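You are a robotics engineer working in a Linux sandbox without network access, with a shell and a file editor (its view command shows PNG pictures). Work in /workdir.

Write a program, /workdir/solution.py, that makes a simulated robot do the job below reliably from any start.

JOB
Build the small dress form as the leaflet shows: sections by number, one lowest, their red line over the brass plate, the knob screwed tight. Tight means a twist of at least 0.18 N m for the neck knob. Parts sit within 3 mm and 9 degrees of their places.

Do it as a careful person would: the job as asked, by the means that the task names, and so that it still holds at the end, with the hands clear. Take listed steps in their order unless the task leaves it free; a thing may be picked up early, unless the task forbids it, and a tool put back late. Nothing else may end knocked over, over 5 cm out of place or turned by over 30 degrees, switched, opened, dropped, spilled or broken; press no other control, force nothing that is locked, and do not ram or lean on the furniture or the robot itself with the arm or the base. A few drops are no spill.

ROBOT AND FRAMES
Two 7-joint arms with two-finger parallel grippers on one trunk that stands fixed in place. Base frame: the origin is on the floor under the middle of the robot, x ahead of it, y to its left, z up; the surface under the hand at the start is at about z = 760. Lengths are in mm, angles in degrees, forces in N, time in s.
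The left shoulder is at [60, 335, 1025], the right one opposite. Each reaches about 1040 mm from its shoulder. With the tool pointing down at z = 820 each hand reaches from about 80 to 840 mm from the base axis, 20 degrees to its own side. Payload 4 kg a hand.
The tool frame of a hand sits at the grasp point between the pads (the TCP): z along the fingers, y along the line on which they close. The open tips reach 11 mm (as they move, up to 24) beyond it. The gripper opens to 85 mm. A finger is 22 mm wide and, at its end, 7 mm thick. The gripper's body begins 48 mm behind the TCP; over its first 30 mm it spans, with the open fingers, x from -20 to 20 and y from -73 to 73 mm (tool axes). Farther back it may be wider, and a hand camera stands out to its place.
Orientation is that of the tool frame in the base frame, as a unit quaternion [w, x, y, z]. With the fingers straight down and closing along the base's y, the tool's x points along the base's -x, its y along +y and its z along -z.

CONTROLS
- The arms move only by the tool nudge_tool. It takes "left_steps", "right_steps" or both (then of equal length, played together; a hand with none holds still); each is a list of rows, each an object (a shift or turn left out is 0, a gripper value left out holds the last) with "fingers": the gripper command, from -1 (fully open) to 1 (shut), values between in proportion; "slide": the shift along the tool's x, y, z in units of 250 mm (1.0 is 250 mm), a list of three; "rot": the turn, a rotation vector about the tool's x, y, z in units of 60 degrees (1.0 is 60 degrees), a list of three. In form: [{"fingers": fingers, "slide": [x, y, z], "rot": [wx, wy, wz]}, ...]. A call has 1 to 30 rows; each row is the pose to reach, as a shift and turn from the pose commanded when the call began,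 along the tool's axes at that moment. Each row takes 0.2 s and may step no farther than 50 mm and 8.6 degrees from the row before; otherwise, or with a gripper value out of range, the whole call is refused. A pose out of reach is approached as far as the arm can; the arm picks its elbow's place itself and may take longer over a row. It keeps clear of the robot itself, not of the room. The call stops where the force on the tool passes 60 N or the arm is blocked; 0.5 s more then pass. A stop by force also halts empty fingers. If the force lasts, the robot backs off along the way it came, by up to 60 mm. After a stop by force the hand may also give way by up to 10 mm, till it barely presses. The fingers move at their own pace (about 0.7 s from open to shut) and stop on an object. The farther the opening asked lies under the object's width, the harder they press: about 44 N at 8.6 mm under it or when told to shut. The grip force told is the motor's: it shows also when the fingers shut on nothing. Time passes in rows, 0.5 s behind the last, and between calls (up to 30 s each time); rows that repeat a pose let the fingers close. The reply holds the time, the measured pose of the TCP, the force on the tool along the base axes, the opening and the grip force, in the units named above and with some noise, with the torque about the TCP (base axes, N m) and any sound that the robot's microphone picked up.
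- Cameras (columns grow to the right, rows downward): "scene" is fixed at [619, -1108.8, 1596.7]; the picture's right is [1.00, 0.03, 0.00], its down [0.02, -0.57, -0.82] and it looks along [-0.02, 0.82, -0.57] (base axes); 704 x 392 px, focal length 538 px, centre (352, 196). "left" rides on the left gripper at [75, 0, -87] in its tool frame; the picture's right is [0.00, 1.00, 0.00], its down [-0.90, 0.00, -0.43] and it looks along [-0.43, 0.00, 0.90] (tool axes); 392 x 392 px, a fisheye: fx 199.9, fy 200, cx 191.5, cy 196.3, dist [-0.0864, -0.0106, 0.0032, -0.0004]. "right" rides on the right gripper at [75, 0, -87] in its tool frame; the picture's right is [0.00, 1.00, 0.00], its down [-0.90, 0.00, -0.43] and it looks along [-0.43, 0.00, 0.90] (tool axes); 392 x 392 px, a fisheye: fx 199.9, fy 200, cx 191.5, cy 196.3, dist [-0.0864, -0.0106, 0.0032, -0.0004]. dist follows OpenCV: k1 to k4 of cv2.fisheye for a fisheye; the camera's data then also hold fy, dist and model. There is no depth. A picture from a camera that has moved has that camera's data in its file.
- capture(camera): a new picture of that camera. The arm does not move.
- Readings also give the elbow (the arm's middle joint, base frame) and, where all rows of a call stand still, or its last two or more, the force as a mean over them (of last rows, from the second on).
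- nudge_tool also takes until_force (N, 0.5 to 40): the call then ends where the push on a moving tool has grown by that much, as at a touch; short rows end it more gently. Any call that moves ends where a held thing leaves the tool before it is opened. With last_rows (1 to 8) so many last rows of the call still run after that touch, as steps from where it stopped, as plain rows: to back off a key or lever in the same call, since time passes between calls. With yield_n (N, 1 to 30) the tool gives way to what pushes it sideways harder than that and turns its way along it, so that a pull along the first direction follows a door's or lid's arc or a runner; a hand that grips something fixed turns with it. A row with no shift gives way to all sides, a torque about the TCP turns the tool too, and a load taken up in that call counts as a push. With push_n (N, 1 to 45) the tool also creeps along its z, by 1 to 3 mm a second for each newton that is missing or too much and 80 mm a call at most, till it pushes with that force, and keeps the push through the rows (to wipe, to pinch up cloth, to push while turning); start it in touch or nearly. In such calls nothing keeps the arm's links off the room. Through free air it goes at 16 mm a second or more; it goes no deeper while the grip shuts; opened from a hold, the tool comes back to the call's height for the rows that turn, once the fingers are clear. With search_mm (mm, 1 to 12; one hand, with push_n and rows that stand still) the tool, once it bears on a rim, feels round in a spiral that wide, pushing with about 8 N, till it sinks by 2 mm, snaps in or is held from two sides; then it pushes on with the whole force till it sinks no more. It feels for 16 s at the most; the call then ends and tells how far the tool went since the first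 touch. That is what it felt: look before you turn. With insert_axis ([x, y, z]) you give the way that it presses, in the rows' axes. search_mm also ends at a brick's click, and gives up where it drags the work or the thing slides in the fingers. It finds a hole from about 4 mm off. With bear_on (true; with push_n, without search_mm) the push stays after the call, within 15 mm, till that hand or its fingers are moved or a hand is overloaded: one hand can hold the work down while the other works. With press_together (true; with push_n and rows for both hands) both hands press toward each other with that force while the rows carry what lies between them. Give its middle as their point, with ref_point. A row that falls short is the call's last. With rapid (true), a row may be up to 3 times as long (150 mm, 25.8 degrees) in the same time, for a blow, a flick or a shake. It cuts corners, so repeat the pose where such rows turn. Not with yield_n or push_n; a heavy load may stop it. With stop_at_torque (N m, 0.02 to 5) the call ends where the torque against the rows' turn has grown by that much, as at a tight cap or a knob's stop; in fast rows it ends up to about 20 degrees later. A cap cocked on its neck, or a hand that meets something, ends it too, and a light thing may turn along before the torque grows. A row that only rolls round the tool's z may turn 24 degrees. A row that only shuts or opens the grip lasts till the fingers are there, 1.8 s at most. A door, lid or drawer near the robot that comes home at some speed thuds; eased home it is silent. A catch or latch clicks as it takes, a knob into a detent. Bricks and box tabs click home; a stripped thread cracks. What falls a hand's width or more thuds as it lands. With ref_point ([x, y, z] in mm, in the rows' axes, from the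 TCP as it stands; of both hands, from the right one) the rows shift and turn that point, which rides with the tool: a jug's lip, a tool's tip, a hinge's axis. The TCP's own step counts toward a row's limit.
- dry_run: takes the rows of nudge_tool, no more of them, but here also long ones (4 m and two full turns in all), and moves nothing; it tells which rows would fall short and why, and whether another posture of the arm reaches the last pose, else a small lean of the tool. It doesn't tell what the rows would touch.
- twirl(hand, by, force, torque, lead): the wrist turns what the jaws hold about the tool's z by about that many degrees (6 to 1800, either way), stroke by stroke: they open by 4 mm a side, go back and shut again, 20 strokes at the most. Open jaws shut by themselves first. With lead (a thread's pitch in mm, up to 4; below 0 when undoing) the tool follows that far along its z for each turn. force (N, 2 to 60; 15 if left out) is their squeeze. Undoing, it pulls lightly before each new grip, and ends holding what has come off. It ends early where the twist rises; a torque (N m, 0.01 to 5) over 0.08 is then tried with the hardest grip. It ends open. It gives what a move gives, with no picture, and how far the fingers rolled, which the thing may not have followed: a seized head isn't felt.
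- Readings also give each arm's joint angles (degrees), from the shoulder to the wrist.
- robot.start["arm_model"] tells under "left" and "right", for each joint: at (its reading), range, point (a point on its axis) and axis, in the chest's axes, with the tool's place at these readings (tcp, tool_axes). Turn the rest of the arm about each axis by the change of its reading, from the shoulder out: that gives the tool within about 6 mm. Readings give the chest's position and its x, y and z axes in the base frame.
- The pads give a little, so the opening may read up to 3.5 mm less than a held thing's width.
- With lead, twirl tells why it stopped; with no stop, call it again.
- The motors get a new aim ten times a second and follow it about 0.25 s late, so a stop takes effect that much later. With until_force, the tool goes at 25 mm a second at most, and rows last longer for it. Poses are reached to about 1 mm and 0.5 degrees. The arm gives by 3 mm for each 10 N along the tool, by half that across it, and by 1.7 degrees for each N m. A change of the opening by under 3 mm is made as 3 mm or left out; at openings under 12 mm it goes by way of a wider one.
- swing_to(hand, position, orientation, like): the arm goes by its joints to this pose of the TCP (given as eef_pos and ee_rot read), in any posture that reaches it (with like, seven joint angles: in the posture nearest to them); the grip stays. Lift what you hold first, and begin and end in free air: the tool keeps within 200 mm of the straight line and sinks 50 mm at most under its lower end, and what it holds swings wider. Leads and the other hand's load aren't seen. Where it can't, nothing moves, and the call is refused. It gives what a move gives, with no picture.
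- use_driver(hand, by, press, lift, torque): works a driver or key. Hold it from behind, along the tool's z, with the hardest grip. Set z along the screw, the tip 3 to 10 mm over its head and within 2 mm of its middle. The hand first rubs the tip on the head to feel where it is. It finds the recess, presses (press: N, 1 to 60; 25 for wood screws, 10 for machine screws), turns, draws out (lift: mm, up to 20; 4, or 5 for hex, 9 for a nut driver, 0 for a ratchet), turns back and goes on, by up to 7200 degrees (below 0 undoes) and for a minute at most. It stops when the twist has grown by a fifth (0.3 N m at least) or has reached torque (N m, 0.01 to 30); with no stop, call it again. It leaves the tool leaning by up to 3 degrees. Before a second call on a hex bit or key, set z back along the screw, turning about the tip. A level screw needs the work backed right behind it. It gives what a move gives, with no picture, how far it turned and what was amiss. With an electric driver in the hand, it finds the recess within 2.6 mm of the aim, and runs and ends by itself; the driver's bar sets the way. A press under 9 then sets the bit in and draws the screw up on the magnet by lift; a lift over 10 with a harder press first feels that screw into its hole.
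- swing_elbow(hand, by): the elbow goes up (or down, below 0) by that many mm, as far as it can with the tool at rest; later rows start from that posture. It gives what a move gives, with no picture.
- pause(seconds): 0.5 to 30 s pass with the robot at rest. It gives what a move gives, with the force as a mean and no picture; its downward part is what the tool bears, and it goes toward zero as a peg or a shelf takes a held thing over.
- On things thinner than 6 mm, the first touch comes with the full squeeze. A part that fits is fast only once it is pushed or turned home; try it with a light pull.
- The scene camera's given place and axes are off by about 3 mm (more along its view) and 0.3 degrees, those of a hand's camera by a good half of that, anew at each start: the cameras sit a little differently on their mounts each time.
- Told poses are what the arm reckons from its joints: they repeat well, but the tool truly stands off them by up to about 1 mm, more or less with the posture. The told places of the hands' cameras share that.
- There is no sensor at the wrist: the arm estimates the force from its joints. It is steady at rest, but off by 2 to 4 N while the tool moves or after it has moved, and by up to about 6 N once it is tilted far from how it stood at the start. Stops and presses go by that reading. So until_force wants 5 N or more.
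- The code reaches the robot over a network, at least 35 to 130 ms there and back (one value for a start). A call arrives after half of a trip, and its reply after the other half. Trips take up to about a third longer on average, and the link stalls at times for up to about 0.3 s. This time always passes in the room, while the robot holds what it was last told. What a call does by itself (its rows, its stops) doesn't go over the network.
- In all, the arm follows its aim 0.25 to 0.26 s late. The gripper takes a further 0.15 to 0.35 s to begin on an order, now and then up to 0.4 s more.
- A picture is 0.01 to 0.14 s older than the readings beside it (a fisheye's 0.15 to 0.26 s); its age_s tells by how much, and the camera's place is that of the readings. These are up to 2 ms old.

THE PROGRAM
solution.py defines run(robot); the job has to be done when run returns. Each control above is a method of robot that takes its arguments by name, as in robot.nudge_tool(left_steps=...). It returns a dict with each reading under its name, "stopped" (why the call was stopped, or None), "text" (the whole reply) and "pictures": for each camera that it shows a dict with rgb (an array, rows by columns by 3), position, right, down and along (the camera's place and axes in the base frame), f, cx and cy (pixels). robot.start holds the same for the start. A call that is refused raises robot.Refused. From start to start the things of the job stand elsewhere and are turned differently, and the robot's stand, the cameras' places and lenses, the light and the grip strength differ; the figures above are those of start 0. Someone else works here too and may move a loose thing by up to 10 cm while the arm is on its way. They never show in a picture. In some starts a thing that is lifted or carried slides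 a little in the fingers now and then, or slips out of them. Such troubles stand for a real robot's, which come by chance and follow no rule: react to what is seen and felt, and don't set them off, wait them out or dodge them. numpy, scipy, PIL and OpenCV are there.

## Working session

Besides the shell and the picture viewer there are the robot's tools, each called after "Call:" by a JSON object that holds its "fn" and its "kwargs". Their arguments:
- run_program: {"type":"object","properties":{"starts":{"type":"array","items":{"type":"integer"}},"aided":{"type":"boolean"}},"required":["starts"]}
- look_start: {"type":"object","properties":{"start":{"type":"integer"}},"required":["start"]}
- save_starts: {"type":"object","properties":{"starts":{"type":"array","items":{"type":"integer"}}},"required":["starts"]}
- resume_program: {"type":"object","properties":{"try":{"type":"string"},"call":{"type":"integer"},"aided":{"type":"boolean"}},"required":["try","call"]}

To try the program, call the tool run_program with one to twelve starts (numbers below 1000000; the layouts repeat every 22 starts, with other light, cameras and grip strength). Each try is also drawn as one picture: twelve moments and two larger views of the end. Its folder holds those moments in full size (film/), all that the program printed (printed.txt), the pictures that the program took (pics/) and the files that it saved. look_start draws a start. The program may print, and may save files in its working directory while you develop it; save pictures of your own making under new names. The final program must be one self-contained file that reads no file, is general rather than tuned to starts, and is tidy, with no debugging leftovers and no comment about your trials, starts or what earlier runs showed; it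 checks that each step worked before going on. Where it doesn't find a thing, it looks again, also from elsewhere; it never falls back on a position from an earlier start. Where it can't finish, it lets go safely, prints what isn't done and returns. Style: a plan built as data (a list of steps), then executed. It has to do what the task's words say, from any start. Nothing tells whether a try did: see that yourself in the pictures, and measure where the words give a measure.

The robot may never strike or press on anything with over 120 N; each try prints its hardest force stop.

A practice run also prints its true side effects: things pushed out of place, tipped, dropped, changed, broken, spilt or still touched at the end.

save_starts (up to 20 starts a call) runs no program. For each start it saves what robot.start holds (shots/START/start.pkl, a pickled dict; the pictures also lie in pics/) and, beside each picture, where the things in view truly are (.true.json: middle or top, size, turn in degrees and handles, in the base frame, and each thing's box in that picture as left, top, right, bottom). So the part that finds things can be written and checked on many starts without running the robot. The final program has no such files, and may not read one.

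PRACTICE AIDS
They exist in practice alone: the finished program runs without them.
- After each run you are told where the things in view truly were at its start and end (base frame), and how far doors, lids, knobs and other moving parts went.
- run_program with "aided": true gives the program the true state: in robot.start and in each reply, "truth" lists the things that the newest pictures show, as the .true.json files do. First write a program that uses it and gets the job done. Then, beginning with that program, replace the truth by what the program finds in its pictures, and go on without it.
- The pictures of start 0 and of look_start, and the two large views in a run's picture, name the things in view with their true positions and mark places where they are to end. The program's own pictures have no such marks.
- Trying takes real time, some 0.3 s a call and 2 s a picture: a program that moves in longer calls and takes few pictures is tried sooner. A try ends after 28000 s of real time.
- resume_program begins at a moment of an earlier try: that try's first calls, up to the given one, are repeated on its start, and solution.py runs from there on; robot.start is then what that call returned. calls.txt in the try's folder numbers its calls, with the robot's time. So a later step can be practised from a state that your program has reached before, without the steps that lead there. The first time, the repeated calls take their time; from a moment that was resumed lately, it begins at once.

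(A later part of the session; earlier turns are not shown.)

View /workdir/view/m0.png

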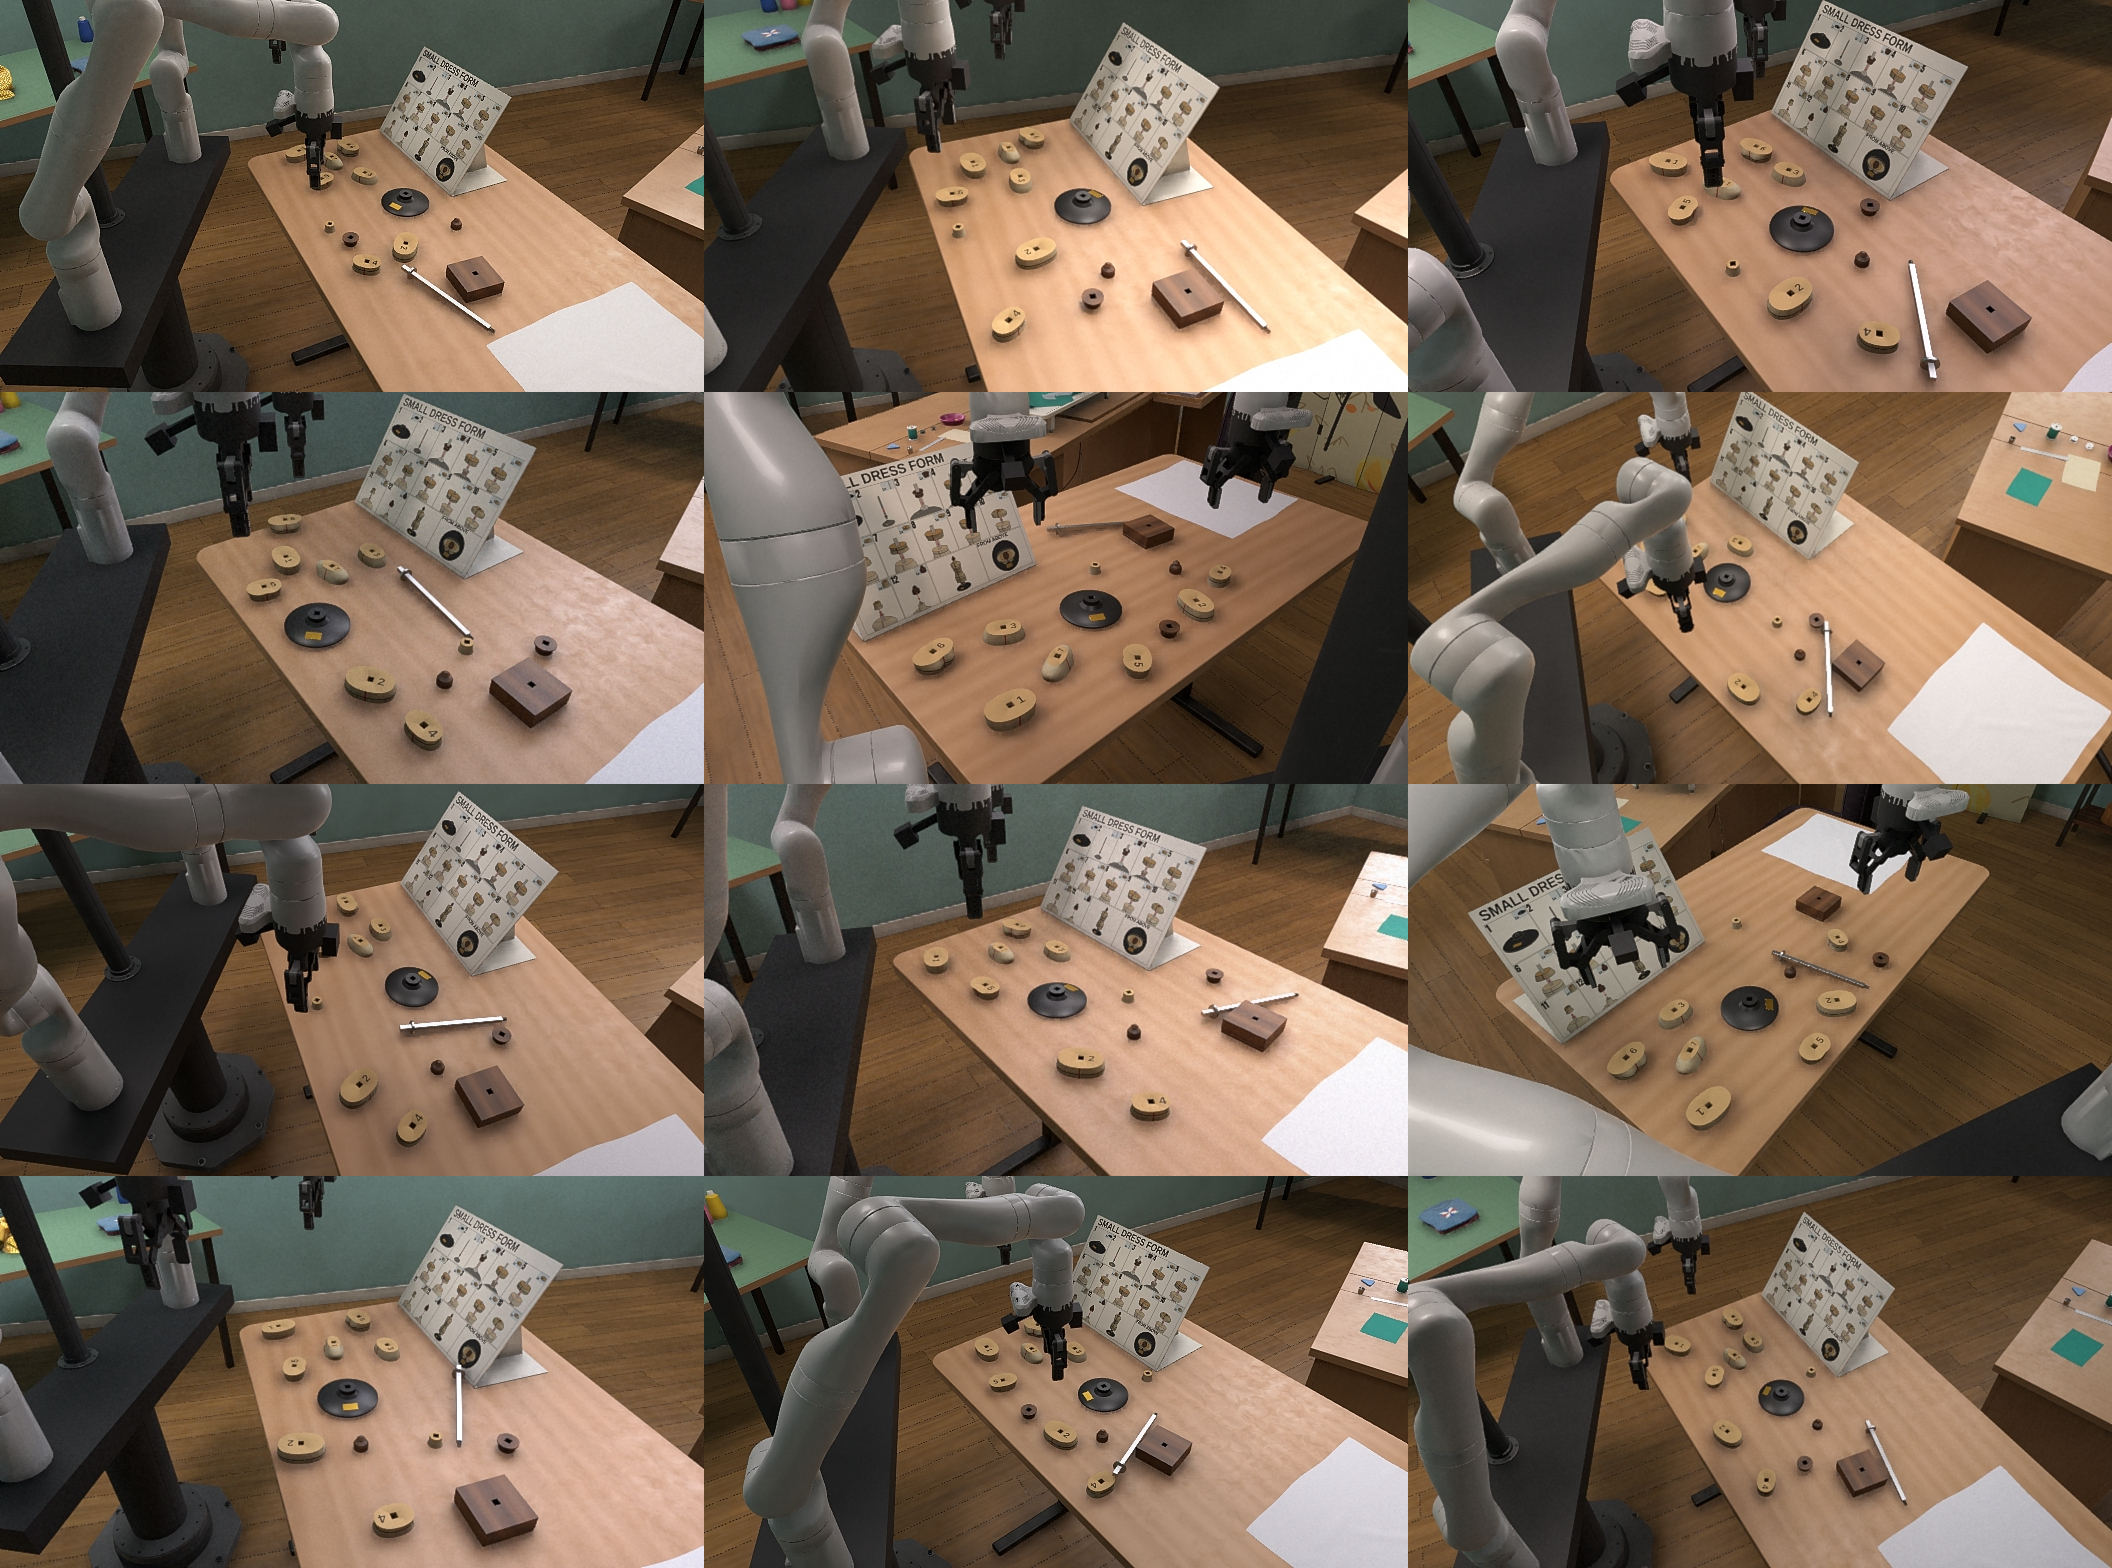

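View /workdir/view/m1.png

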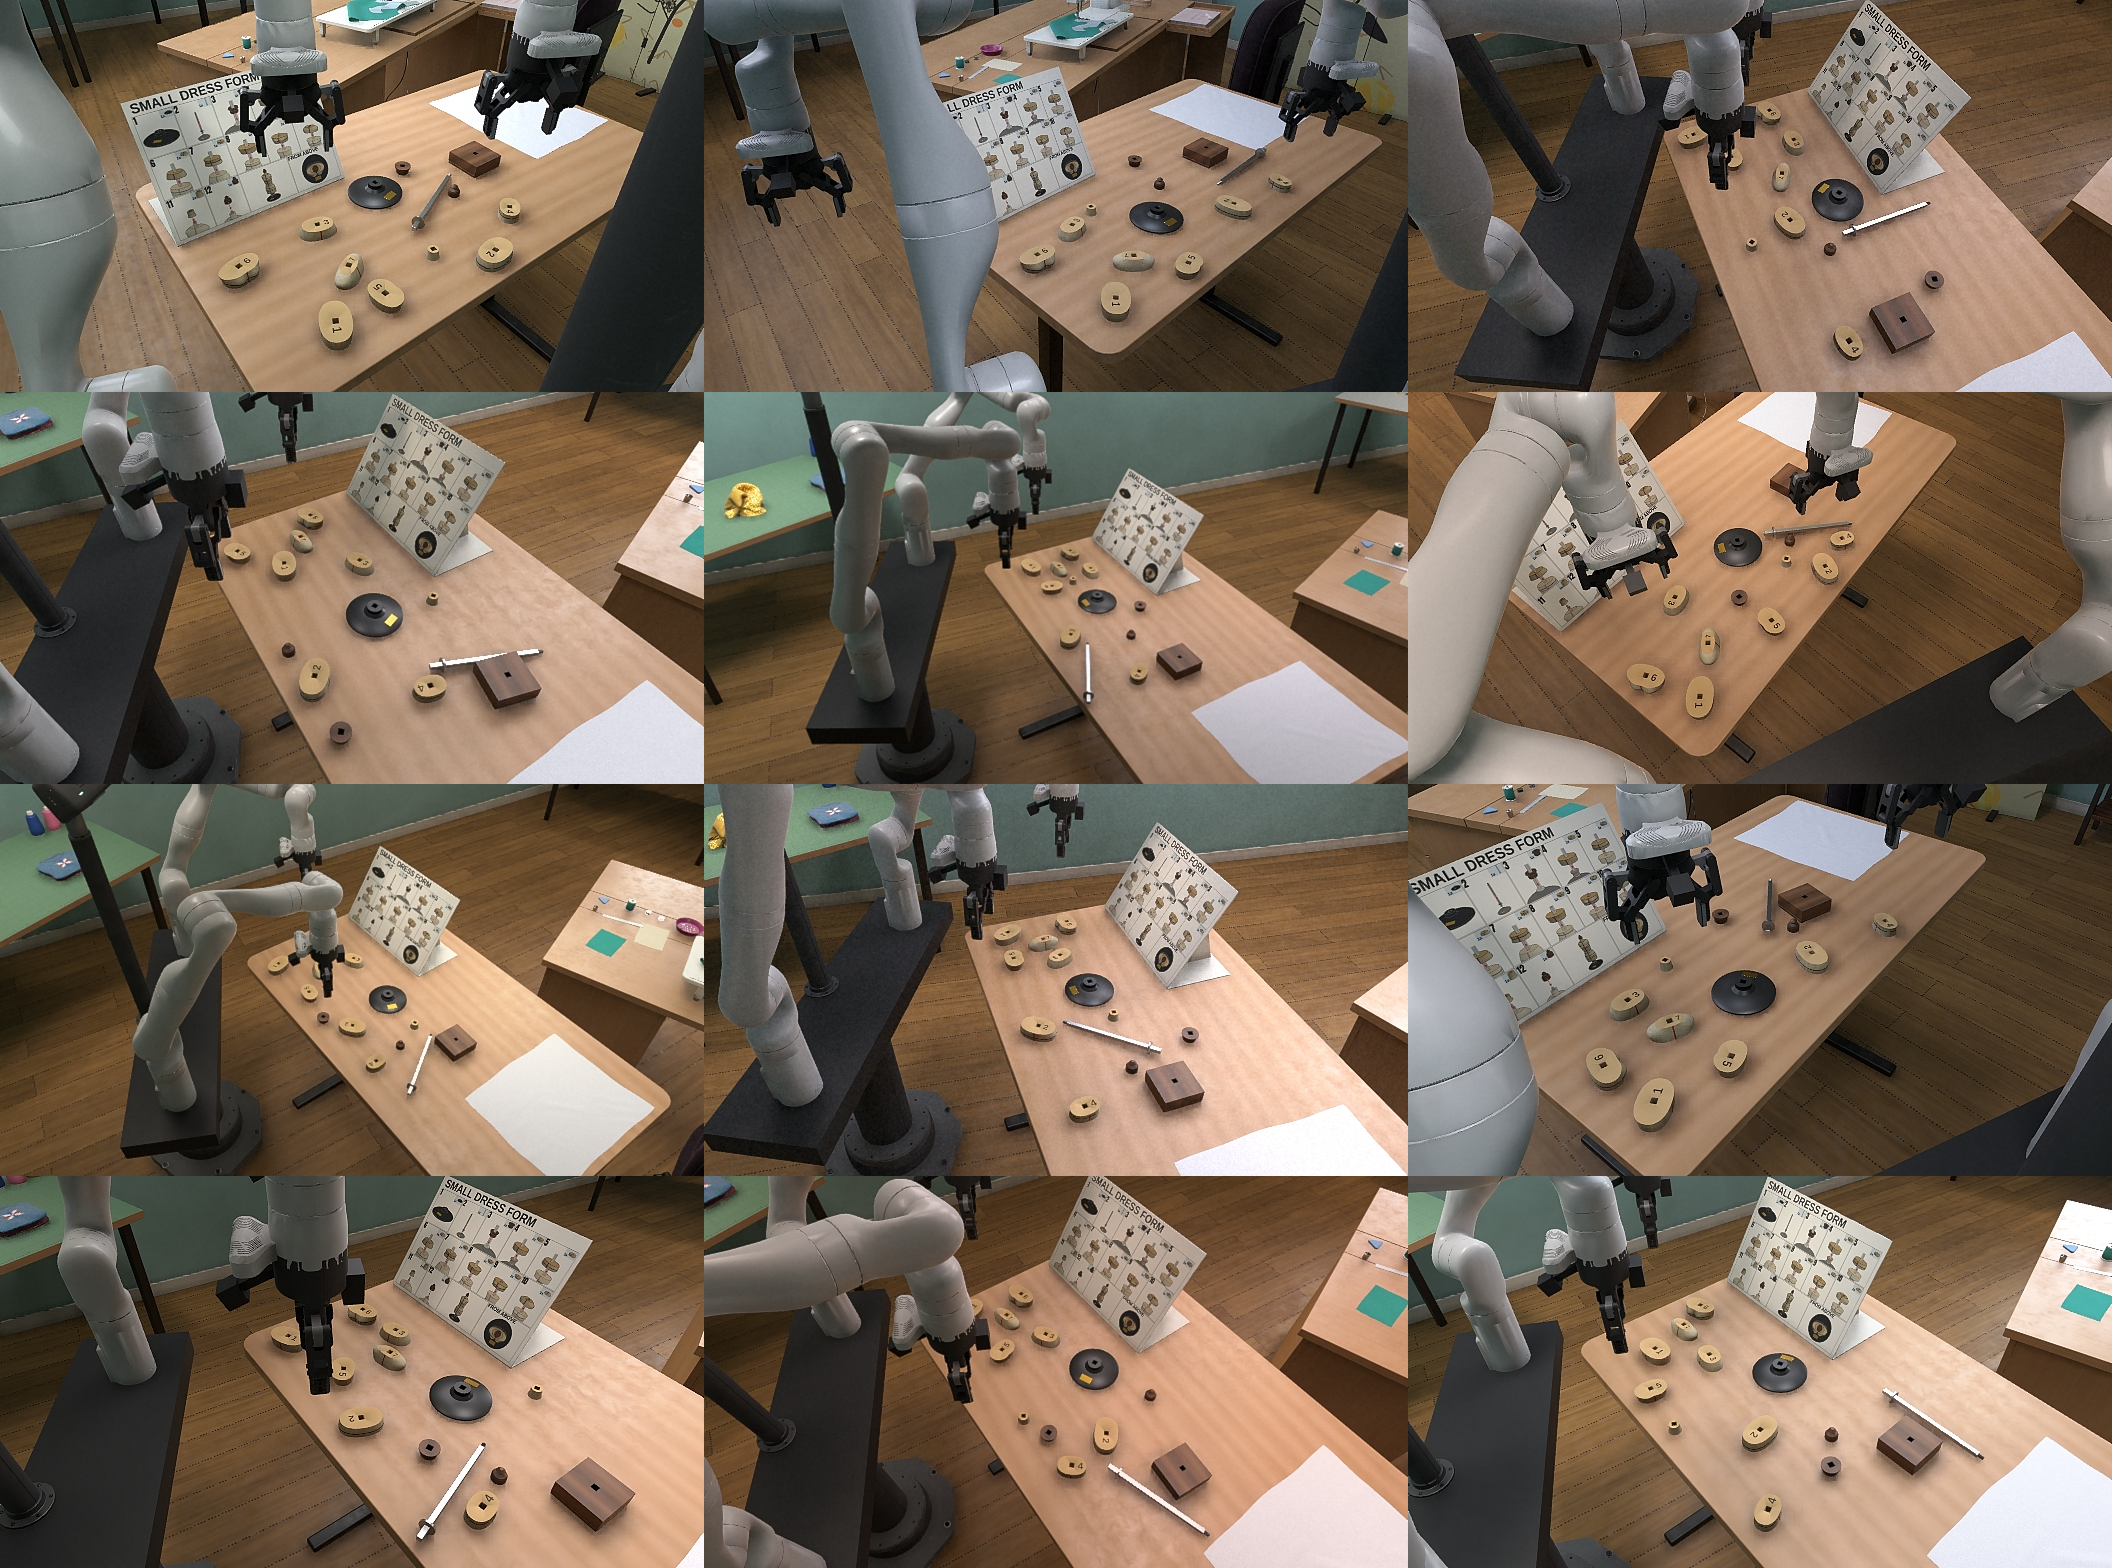

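```bash
cd /workdir; python3 -c "
import json
for s in [1,10,4]:
  for c in ['scene','left','right']:
    for t in json.load(open(f'shots/{s}/pics/000_{c}.true.json'))['things']:
        if t['name'] in('leaflet','form pole','pole block'): print(s,c,t)
"
cat > tools/explib.py <<'E'
import numpy as np, cv2, pickle, time
from scipy.spatial.transform import Rotation as Rot

def q2R(q): return Rot.from_quat([q[1],q[2],q[3],q[0]]).as_matrix()
def R2q(R):
    x,y,z,w=Rot.from_matrix(R).as_quat(); return [float(w),float(x),float(y),float(z)]
def Rz(a): return Rot.from_euler('z',a,degrees=True).as_matrix()
def Ry(a): return Rot.from_euler('y',a,degrees=True).as_matrix()
def Rx(a): return Rot.from_euler('x',a,degrees=True).as_matrix()
DOWN=np.diag([-1.,1,-1])
CAM=np.array([75.,0,-87])
class Bot:
    def __init__(s,robot):
        s.r=robot; s.last=robot.start; s.n=0; s.log=[]
    def pose(s,h): return np.array(s.last[h+'_eef_pos'],float), q2R(s.last[h+'_ee_rot'])
    def upd(s,r):
        if h_ok(r): s.last=r
        return r
    def move(s,h,p,R=None,fingers=None,step=45,astep=8,hold=0,**kw):
        while True:
            p0,R0=s.pose(h)
            if R is None: R=R0
            d=R0.T@(np.array(p,float)-p0); w=Rot.from_matrix(R0.T@R).as_rotvec(degrees=True)
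            n=max(1,int(np.ceil(max(np.linalg.norm(d)/step,np.linalg.norm(w)/astep))))
            m=min(n,30-hold)
            rows=[]
            for i in list(range(1,m+1))+[m]*hold:
                row={'slide':(d*i/n/250).tolist(),'rot':(w*i/n/60).tolist()}
                if fingers is not None: row['fingers']=fingers
                rows.append(row)
            r=s.upd(s.r.nudge_tool(**{h+'_steps':rows},**kw))
            if m==n or r['stopped']: break
        p1,R1=s.pose(h)
        print(h,'to',np.round(p,1),'err',np.round(p1-p,1),round(np.degrees(Rot.from_matrix(R1.T@R).magnitude()),2),'stop',r['stopped'],'F',r[h+'_wrist_force'],'gap',r[h+'_finger_gap'],'J',r[h+'_joint angles'],list(r.get('pictures',{})))
        return r
    def shot(s,c,tag=''):
        r=s.r.capture(camera=c); pic=r['pictures'][c]
        s.log.append((tag,c,pic,r.get('truth'),s.pose(c) if c!='scene' else None))
        return pic
    def save(s,name='shots.pkl'):
        pickle.dump(s.log,open(name,'wb'))
def h_ok(r): return 'left_eef_pos' in r and 'right_eef_pos' in r
def look_pose(cam,target,up=None):
    a=np.array(target,float)-cam; a/=np.linalg.norm(a)
    dn=np.array([0,0,-1.]) if up is None else -np.array(up,float)
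    dn=dn-a*(a@dn); dn/=np.linalg.norm(dn); rt=np.cross(dn,a)
    C=np.array([[0,1,0],[-0.9018,0,-0.4321],[-0.4321,0,0.9018]]).T
    R=np.array([rt,dn,a]).T@C.T
    return cam-R@CAM,R
E
cat > tools/e1.py <<'E'
def run(robot):
    b=Bot(robot)
    T={t['name']:t for t in robot.start['truth']} if isinstance(robot.start['truth'],list) else robot.start['truth']
    print(robot.start['truth'])
    L=np.array([808,366,893.])
    n=Rz(27)@np.array([-np.cos(np.radians(25)),0,np.sin(np.radians(25))])
    side=Rz(27)@np.array([0,1,0]); up=np.cross(side,n); up*=np.sign(up[2])
    for ds,du,dist in [(0,0,230),(90,60,150),(0,60,150),(-90,60,150),(-90,-20,150),(0,-20,150),(90,-20,150)]:
        t=L+side*ds+up*du
        p,R=look_pose(t+n*dist+np.array([0,0,25]),t,up=[0,0,-1])
        b.move('left',p,R)
        print(b.last['text'])
        b.shot('left','leaf')
    b.shot('scene')
    b.save()
E
cat tools/explib.py tools/e1.py > solution.py
```

```text
1 scene {'name': 'form pole', 'centre': [957.0, -102.0, 770.0], 'size': [30.0, 30.0, 246.0], 'yaw': 32.0, 'tilt': 93, 'foot_top_z': [749.0, 791.0], 'box': [476, 240, 567, 334]}
1 scene {'name': 'leaflet', 'centre': [808.0, 366.0, 893.0], 'size': [420.0, 193.0, 265.0], 'yaw': -63.0, 'tilt': 0, 'foot_top_z': [760.0, 1025.0], 'box': [365, 23, 516, 206]}
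1 left {'name': 'form pole', 'centre': [957.0, -102.0, 770.0], 'size': [30.0, 30.0, 246.0], 'yaw': 32.0, 'tilt': 93, 'foot_top_z': [749.0, 791.0]}
1 left {'name': 'leaflet', 'centre': [808.0, 366.0, 893.0], 'size': [420.0, 193.0, 265.0], 'yaw': -63.0, 'tilt': 0, 'foot_top_z': [760.0, 1025.0], 'box': [126, 206, 334, 350]}
1 right {'name': 'form pole', 'centre': [957.0, -102.0, 770.0], 'size': [30.0, 30.0, 246.0], 'yaw': 32.0, 'tilt': 93, 'foot_top_z': [749.0, 791.0], 'box': [155, 292, 219, 312]}
1 right {'name': 'leaflet', 'centre': [808.0, 366.0, 893.0], 'size': [420.0, 193.0, 265.0], 'yaw': -63.0, 'tilt': 0, 'foot_top_z': [760.0, 1025.0], 'box': [243, 209, 390, 362]}
10 scene {'name': 'form pole', 'centre': [718.0, -149.0, 775.0], 'size': [30.0, 30.0, 246.0], 'yaw': 139.0, 'tilt': 95, 'foot_top_z': [748.0, 803.0], 'box': [408, 237, 454, 301]}
10 scene {'name': 'pole block', 'centre': [768.0, -186.0, 777.0], 'size': [90.0, 90.0, 34.0], 'yaw': -51.0, 'tilt': 0, 'foot_top_z': [760.0, 794.0], 'box': [431, 249, 488, 300]}
10 scene {'name': 'leaflet', 'centre': [843.0, 330.0, 893.0], 'size': [420.0, 193.0, 265.0], 'yaw': -63.0, 'tilt': 0, 'foot_top_z': [760.0, 1025.0], 'box': [368, 39, 506, 196]}
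10 left {'name': 'form pole', 'centre': [718.0, -149.0, 775.0], 'size': [30.0, 30.0, 246.0], 'yaw': 139.0, 'tilt': 95, 'foot_top_z': [748.0, 803.0], 'box': [33, 210, 89, 255]}
10 left {'name': 'pole block', 'centre': [768.0, -186.0, 777.0], 'size': [90.0, 90.0, 34.0], 'yaw': -51.0, 'tilt': 0, 'foot_top_z': [760.0, 794.0], 'box': [42, 229, 76, 266]}
10 left {'name': 'leaflet', 'centre': [843.0, 330.0, 893.0], 'size': [420.0, 193.0, 265.0], 'yaw': -63.0, 'tilt': 0, 'foot_top_z': [760.0, 1025.0], 'box': [137, 217, 333, 348]}
10 right {'name': 'form pole', 'centre': [718.0, -149.0, 775.0], 'size': [30.0, 30.0, 246.0], 'yaw': 139.0, 'tilt': 95, 'foot_top_z': [748.0, 803.0], 'box': [125, 210, 221, 267]}
10 right {'name': 'pole block', 'centre': [768.0, -186.0, 777.0], 'size': [90.0, 90.0, 34.0], 'yaw': -51.0, 'tilt': 0, 'foot_top_z': [760.0, 794.0], 'box': [131, 236, 190, 284]}
10 right {'name': 'leaflet', 'centre': [843.0, 330.0, 893.0], 'size': [420.0, 193.0, 265.0], 'yaw': -63.0, 'tilt': 0, 'foot_top_z': [760.0, 1025.0], 'box': [264, 207, 390, 367]}
4 scene {'name': 'form pole', 'centre': [917.0, -150.0, 770.0], 'size': [30.0, 30.0, 246.0], 'yaw': 0.0, 'tilt': 93, 'foot_top_z': [749.0, 791.0], 'box': [343, 129, 424, 143]}
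4 scene {'name': 'leaflet', 'centre': [773.0, 260.0, 893.0], 'size': [420.0, 193.0, 265.0], 'yaw': -63.0, 'tilt': 0, 'foot_top_z': [760.0, 1025.0], 'box': [136, 50, 333, 250]}
4 scene {'name': 'pole block', 'centre': [846.0, -270.0, 777.0], 'size': [90.0, 90.0, 34.0], 'yaw': -71.0, 'tilt': 0, 'foot_top_z': [760.0, 794.0], 'box': [418, 122, 471, 158]}
4 left {'name': 'form pole', 'centre': [917.0, -150.0, 770.0], 'size': [30.0, 30.0, 246.0], 'yaw': 0.0, 'tilt': 93, 'foot_top_z': [749.0, 791.0], 'box': [113, 288, 141, 300]}
4 left {'name': 'leaflet', 'centre': [773.0, 260.0, 893.0], 'size': [420.0, 193.0, 265.0], 'yaw': -63.0, 'tilt': 0, 'foot_top_z': [760.0, 1025.0], 'box': [148, 211, 332, 350]}
4 left {'name': 'pole block', 'centre': [846.0, -270.0, 777.0], 'size': [90.0, 90.0, 34.0], 'yaw': -71.0, 'tilt': 0, 'foot_top_z': [760.0, 794.0], 'box': [62, 257, 81, 272]}
4 right {'name': 'form pole', 'centre': [917.0, -150.0, 770.0], 'size': [30.0, 30.0, 246.0], 'yaw': 0.0, 'tilt': 93, 'foot_top_z': [749.0, 791.0], 'box': [197, 289, 264, 304]}
4 right {'name': 'leaflet', 'centre': [773.0, 260.0, 893.0], 'size': [420.0, 193.0, 265.0], 'yaw': -63.0, 'tilt': 0, 'foot_top_z': [760.0, 1025.0], 'box': [269, 200, 390, 353]}
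4 right {'name': 'pole block', 'centre': [846.0, -270.0, 777.0], 'size': [90.0, 90.0, 34.0], 'yaw': -71.0, 'tilt': 0, 'foot_top_z': [760.0, 794.0], 'box': [164, 269, 208, 301]}
```

```bash
cd /workdir; cat > tools/e1.py <<'E'
def run(robot):
    b=Bot(robot)
    print(robot.start['truth'])
    L=np.array([808,366,893.])+Rz(27)@np.array([-30,0,0])
    n=Rz(27)@np.array([-np.cos(np.radians(27)),0,np.sin(np.radians(27))])
    side=Rz(27)@np.array([0,1,0]); up=np.cross(side,n); up*=np.sign(up[2])
    for ds,du,dist in [(0,0,260),(130,80,160),(0,80,160),(-130,80,160),(-130,-40,160),(0,-40,160),(130,-40,160)]:
        t=L+side*ds+up*du
        p,R=look_pose(t+n*dist+np.array([0,0,15]),t,up=[0,0,-1])
        b.move('left',p,R)
        b.shot('left','leaf')
    print(b.last['text'])
    b.shot('scene')
    b.save()
E
cat tools/explib.py tools/e1.py > solution.py
```

```text
(no output)
```

Call:
{"fn": "run_program", "kwargs": {"starts": [1], "aided": true}}

```text
start 1: the program ran to its end; ended at 13 s after 15 calls; force stops 0; side effects: none; picture: runs/004_start1/film.png
truly, at the start (base frame, mm): form foot middle [685.0, 118.0, 777.0], turned 143.0 degrees; form pole middle [957.0, -102.0, 770.0], turned 32.0 degrees; hem spacer middle [717.0, -166.0, 770.0], turned -76.0 degrees; hem section middle [410.0, 245.0, 772.0], turned -57.0 degrees; hip section middle [601.0, -53.0, 772.0], turned -142.0 degrees; belly section middle [533.0, 198.0, 771.0], turned -71.0 degrees; waist section middle [575.0, -235.0, 771.0], turned 56.0 degrees; rib section middle [391.0, 114.0, 771.0], turned 16.0 degrees; bust section middle [535.0, 386.0, 773.0], turned -47.0 degrees; shoulder section middle [486.0, 317.0, 773.0], turned -59.0 degrees; form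 neck middle [430.0, 3.0, 770.0], turned -93.0 degrees; neck knob middle [744.0, -88.0, 775.0], turned -128.0 degrees; leaflet middle [808.0, 366.0, 893.0], turned -63.0 degrees
truly, at the end (base frame, mm): form foot middle [685.0, 118.0, 777.0], turned 143.0 degrees; form pole middle [957.0, -102.0, 770.0], turned 32.0 degrees; hem spacer middle [717.0, -166.0, 770.0], turned -76.0 degrees; hem section middle [410.0, 245.0, 772.0], turned -57.0 degrees; hip section middle [601.0, -53.0, 772.0], turned -142.0 degrees; belly section middle [533.0, 198.0, 771.0], turned -71.0 degrees; waist section middle [575.0, -235.0, 771.0], turned 56.0 degrees; rib section middle [391.0, 114.0, 771.0], turned 16.0 degrees; bust section middle [535.0, 386.0, 773.0], turned -47.0 degrees; shoulder section middle [486.0, 317.0, 773.0], turned -59.0 degrees; form neck middle [430.0, 3.0, 770.0], turned -93.0 degrees; neck knob middle [744.0, -88.0, 775.0], turned -128.0 degrees; leaflet middle [808.0, 366.0, 893.0], turned -63.0 degrees
0.0, 782.0]}, {'name': 'bust section', 'centre': [535.0, 386.0, 773.0], 'size': [83.0, 56.0, 26.0], 'yaw': -47.0, 'tilt': 0, 'foot_top_z': [760.0, 786.0]}, {'name': 'shoulder section', 'centre': [486.0, 317.0, 773.0], 'size': [89.0, 49.0, 26.0], 'yaw': -59.0, 'tilt': 0, 'foot_top_z': [760.0, 786.0]}, {'name': 'form neck', 'centre': [430.0, 3.0, 770.0], 'size': [29.0, 29.0, 20.0], 'yaw': -93.0, 'tilt': 0, 'foot_top_z': [760.0, 780.0]}, {'name': 'neck knob', 'centre': [744.0, -88.0, 775.0], 'size': [28.0, 28.0, 30.0], 'yaw': -128.0, 'tilt': 0, 'foot_top_z': [760.0, 790.0]}, {'name': 'leaflet', 'centre': [808.0, 366.0, 893.0], 'size': [420.0, 193.0, 265.0], 'yaw': -63.0, 'tilt': 0, 'foot_top_z': [760.0, 1025.0]}]
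left to [673.8 297.6 996.9] err [ 0.3 -0.4  0.1] 0.21 stop None F [-0.9, 0.1, 1.0] gap 85.2 J [-3.3, 30.1, -26.3, 89.5, 51.9, 48.3, 105.0] []
left to [ 725.8  470.  1019.5] err [-0.4 -0.3 -0.4] 0.33 stop None F [-0.2, -1.9, 2.3] gap 85.2 J [-24.4, 35.5, -30.9, 76.6, 42.9, 47.2, 132.9] []
left to [ 784.8  354.2 1019.5] err [-0.3 -2.  -0.4] 0.24 stop None F [1.2, -0.6, 0.4] gap 85.2 J [-7.8, 43.0, -28.0, 61.7, 45.3, 57.5, 126.0] []
left to [ 843.8  238.3 1019.5] err [-1.   0.6 -0.1] 0.24 stop None F [0.4, -1.9, 2.1] gap 85.2 J [8.1, 56.0, -25.4, 33.7, 46.1, 71.6, 127.6] []
left to [795.3 213.6 912.5] err [1.8 2.2 1.7] 0.29 stop None F [-1.3, -0.1, 1.1] gap 85.2 J [8.3, 52.9, -22.4, 60.4, 52.4, 55.1, 108.1] []
left to [736.2 329.4 912.5] err [-0.3 -0.9 -1.1] 0.29 stop None F [1.2, 0.8, 1.0] gap 85.2 J [-3.7, 42.3, -21.1, 83.1, 55.0, 41.2, 106.1] []
left to [677.2 445.3 912.5] err [-1.2  0.7  0.4] 0.23 stop None F [0.1, -2.2, 1.0] gap 85.2 J [-19.2, 35.1, -21.4, 96.9, 55.7, 29.1, 112.6] []
clock: 12.3
left_eef_pos: [676.0, 446.0, 912.9]
left_ee_rot: [0.275, -0.224, 0.933, 0.064]
left_wrist_force: [0.1, -2.2, 1.0]
left_ft_torque: [0.27, -0.08, 0.15]
left_finger_gap: 85.2
left_gripper_force: 0.0
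left_joint angles: [-19.2, 35.1, -21.4, 96.9, 55.7, 29.1, 112.6]
left_elbow: [285.1, 415.0, 1370.1]
right_eef_pos: [453.0, -81.9, 1056.4]
right_ee_rot: [0.001, 0.001, 1.0, 0.001]
right_wrist_force: [0.8, -0.2, 0.0]
right_ft_torque: [0.0, 0.26, -0.08]
right_finger_gap: 85.2
right_gripper_force: 0.1
right_joint angles: [20.0, 22.7, -18.5, 77.3, 7.2, 81.0, 141.5]
right_elbow: [212.9, -280.0, 1414.2]
left joints allow a turn about the tool's z of: [70.0, -360.0]
chest position: [-0.0, -0.1, 1024.7]
chest axes: [[1.0, 0.0001, 0.0], [-0.0001, 1.0, 0.0], [0.0, 0.0, 1.0]]
```

```bash
cd /workdir; find runs/004_start1 -type f | head -60; cat runs/004_start1/calls.txt | cut -c1-200; python3 -c "
import cv2,numpy as np,glob
f=sorted(glob.glob('runs/004_start1/pics/*left.png'))[1:]
print(f)
ims=[cv2.resize(cv2.imread(x)[::-1,::-1][60:,:],None,fx=2,fy=2,interpolation=cv2.INTER_CUBIC) for x in f]
cv2.imwrite('view/a.png',np.vstack([np.hstack(ims[1:4]),np.hstack(ims[4:7][::-1])]))
"
```

```text
runs/004_start1/film/01_0s.png
runs/004_start1/film/03_6s.png
runs/004_start1/film/08_12s.png
runs/004_start1/film/09_12s.png
runs/004_start1/film/02_6s.png
runs/004_start1/film/04_6s.png
runs/004_start1/film/07_12s.png
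runs/004_start1/film/00_0s.png
runs/004_start1/film/06_11s.png
runs/004_start1/film/10_13s.png
runs/004_start1/film/05_11s.png
runs/004_start1/film/11_13s.png
runs/004_start1/calls.txt
runs/004_start1/solution.py
runs/004_start1/printed.txt
runs/004_start1/shots.pkl
runs/004_start1/pics/014_left.png
runs/004_start1/pics/007_left.json
runs/004_start1/pics/002_left.png
runs/004_start1/pics/000_scene.png
runs/004_start1/pics/017_scene.json
runs/004_start1/pics/000_left.json
runs/004_start1/pics/016_left.json
runs/004_start1/pics/000_left.png
runs/004_start1/pics/000_scene.json
runs/004_start1/pics/004_left.json
runs/004_start1/pics/004_left.png
runs/004_start1/pics/011_left.png
runs/004_start1/pics/000_right.png
runs/004_start1/pics/011_left.json
runs/004_start1/pics/017_scene.png
runs/004_start1/pics/009_left.json
runs/004_start1/pics/002_left.json
runs/004_start1/pics/007_left.png
runs/004_start1/pics/014_left.json
runs/004_start1/pics/009_left.png
runs/004_start1/pics/016_left.png
runs/004_start1/pics/000_right.json
runs/004_start1/film.png
1 1.8 s nudge_tool
2 1.9 s capture
3 4.2 s nudge_tool
4 4.2 s capture
5 5.6 s nudge_tool
6 5.6 s capture
7 7.0 s nudge_tool
8 7.0 s capture
9 9.0 s nudge_tool
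10 9.0 s capture
11 10.9 s nudge_tool
12 11.0 s capture
13 12.3 s nudge_tool
14 12.4 s capture
15 12.5 s capture
['runs/004_start1/pics/002_left.png', 'runs/004_start1/pics/004_left.png', 'runs/004_start1/pics/007_left.png', 'runs/004_start1/pics/009_left.png', 'runs/004_start1/pics/011_left.png', 'runs/004_start1/pics/014_left.png', 'runs/004_start1/pics/016_left.png']
```

View /workdir/view/a.png

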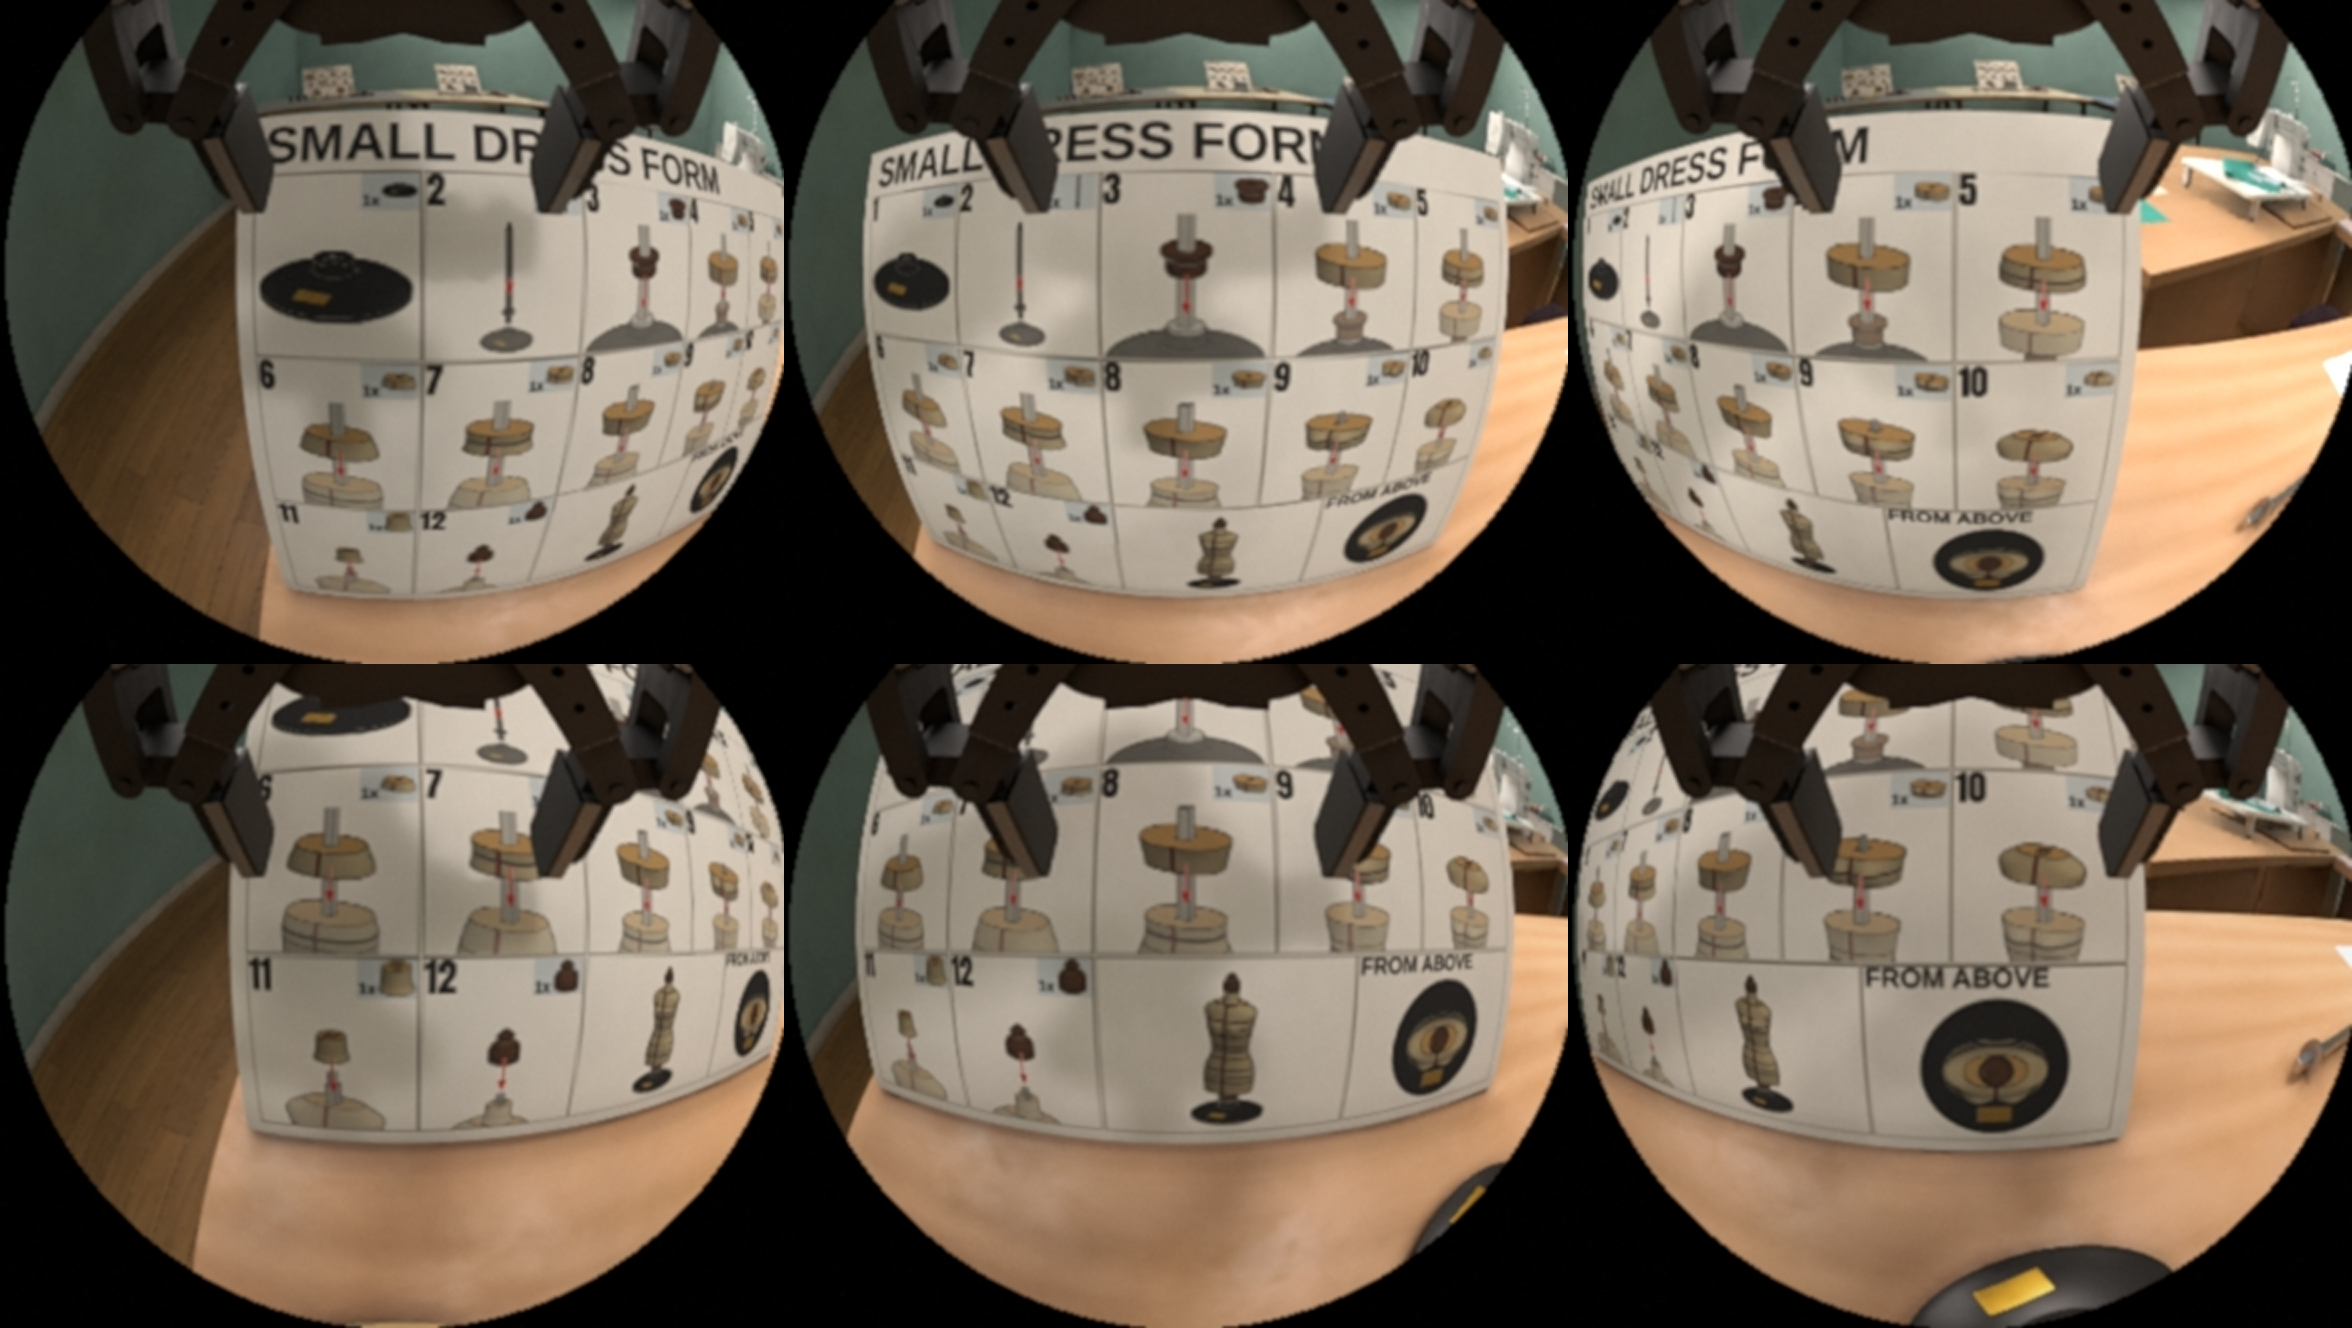

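```bash
cd /workdir; cat > tools/e2.py <<'E'
def run(robot):
    b=Bot(robot)
    T={t['name']:t for t in robot.start['truth']}
    def top(h,name,H=135,yaw=0,off=(0,0)):
        c=np.array(T[name]['centre'],float); c[2]=T[name]['foot_top_z'][1]; c[:2]+=off
        R=Rz(yaw)@Ry(-10)@DOWN
        cam=c+Rz(yaw)@np.array([-20,0,H])
        p=cam-R@CAM
        p0,R0=b.pose(h)
        if p0[2]<900: b.move(h,[p0[0],p0[1],900])
        b.move(h,[p[0],p[1],900],R); b.move(h,p,R,hold=2); b.shot(h,name)
    for n in ['bust section','shoulder section','hem section','belly section','rib section','form foot']:
        top('left',n,150)
    b.move('left',[450,350,1050],DOWN)
    for n in ['form neck','hip section','waist section','hem spacer','neck knob']:
        top('right',n,150)
    b.save()
E
cat tools/explib.py tools/e2.py > solution.py
```

```text
(no output)
```

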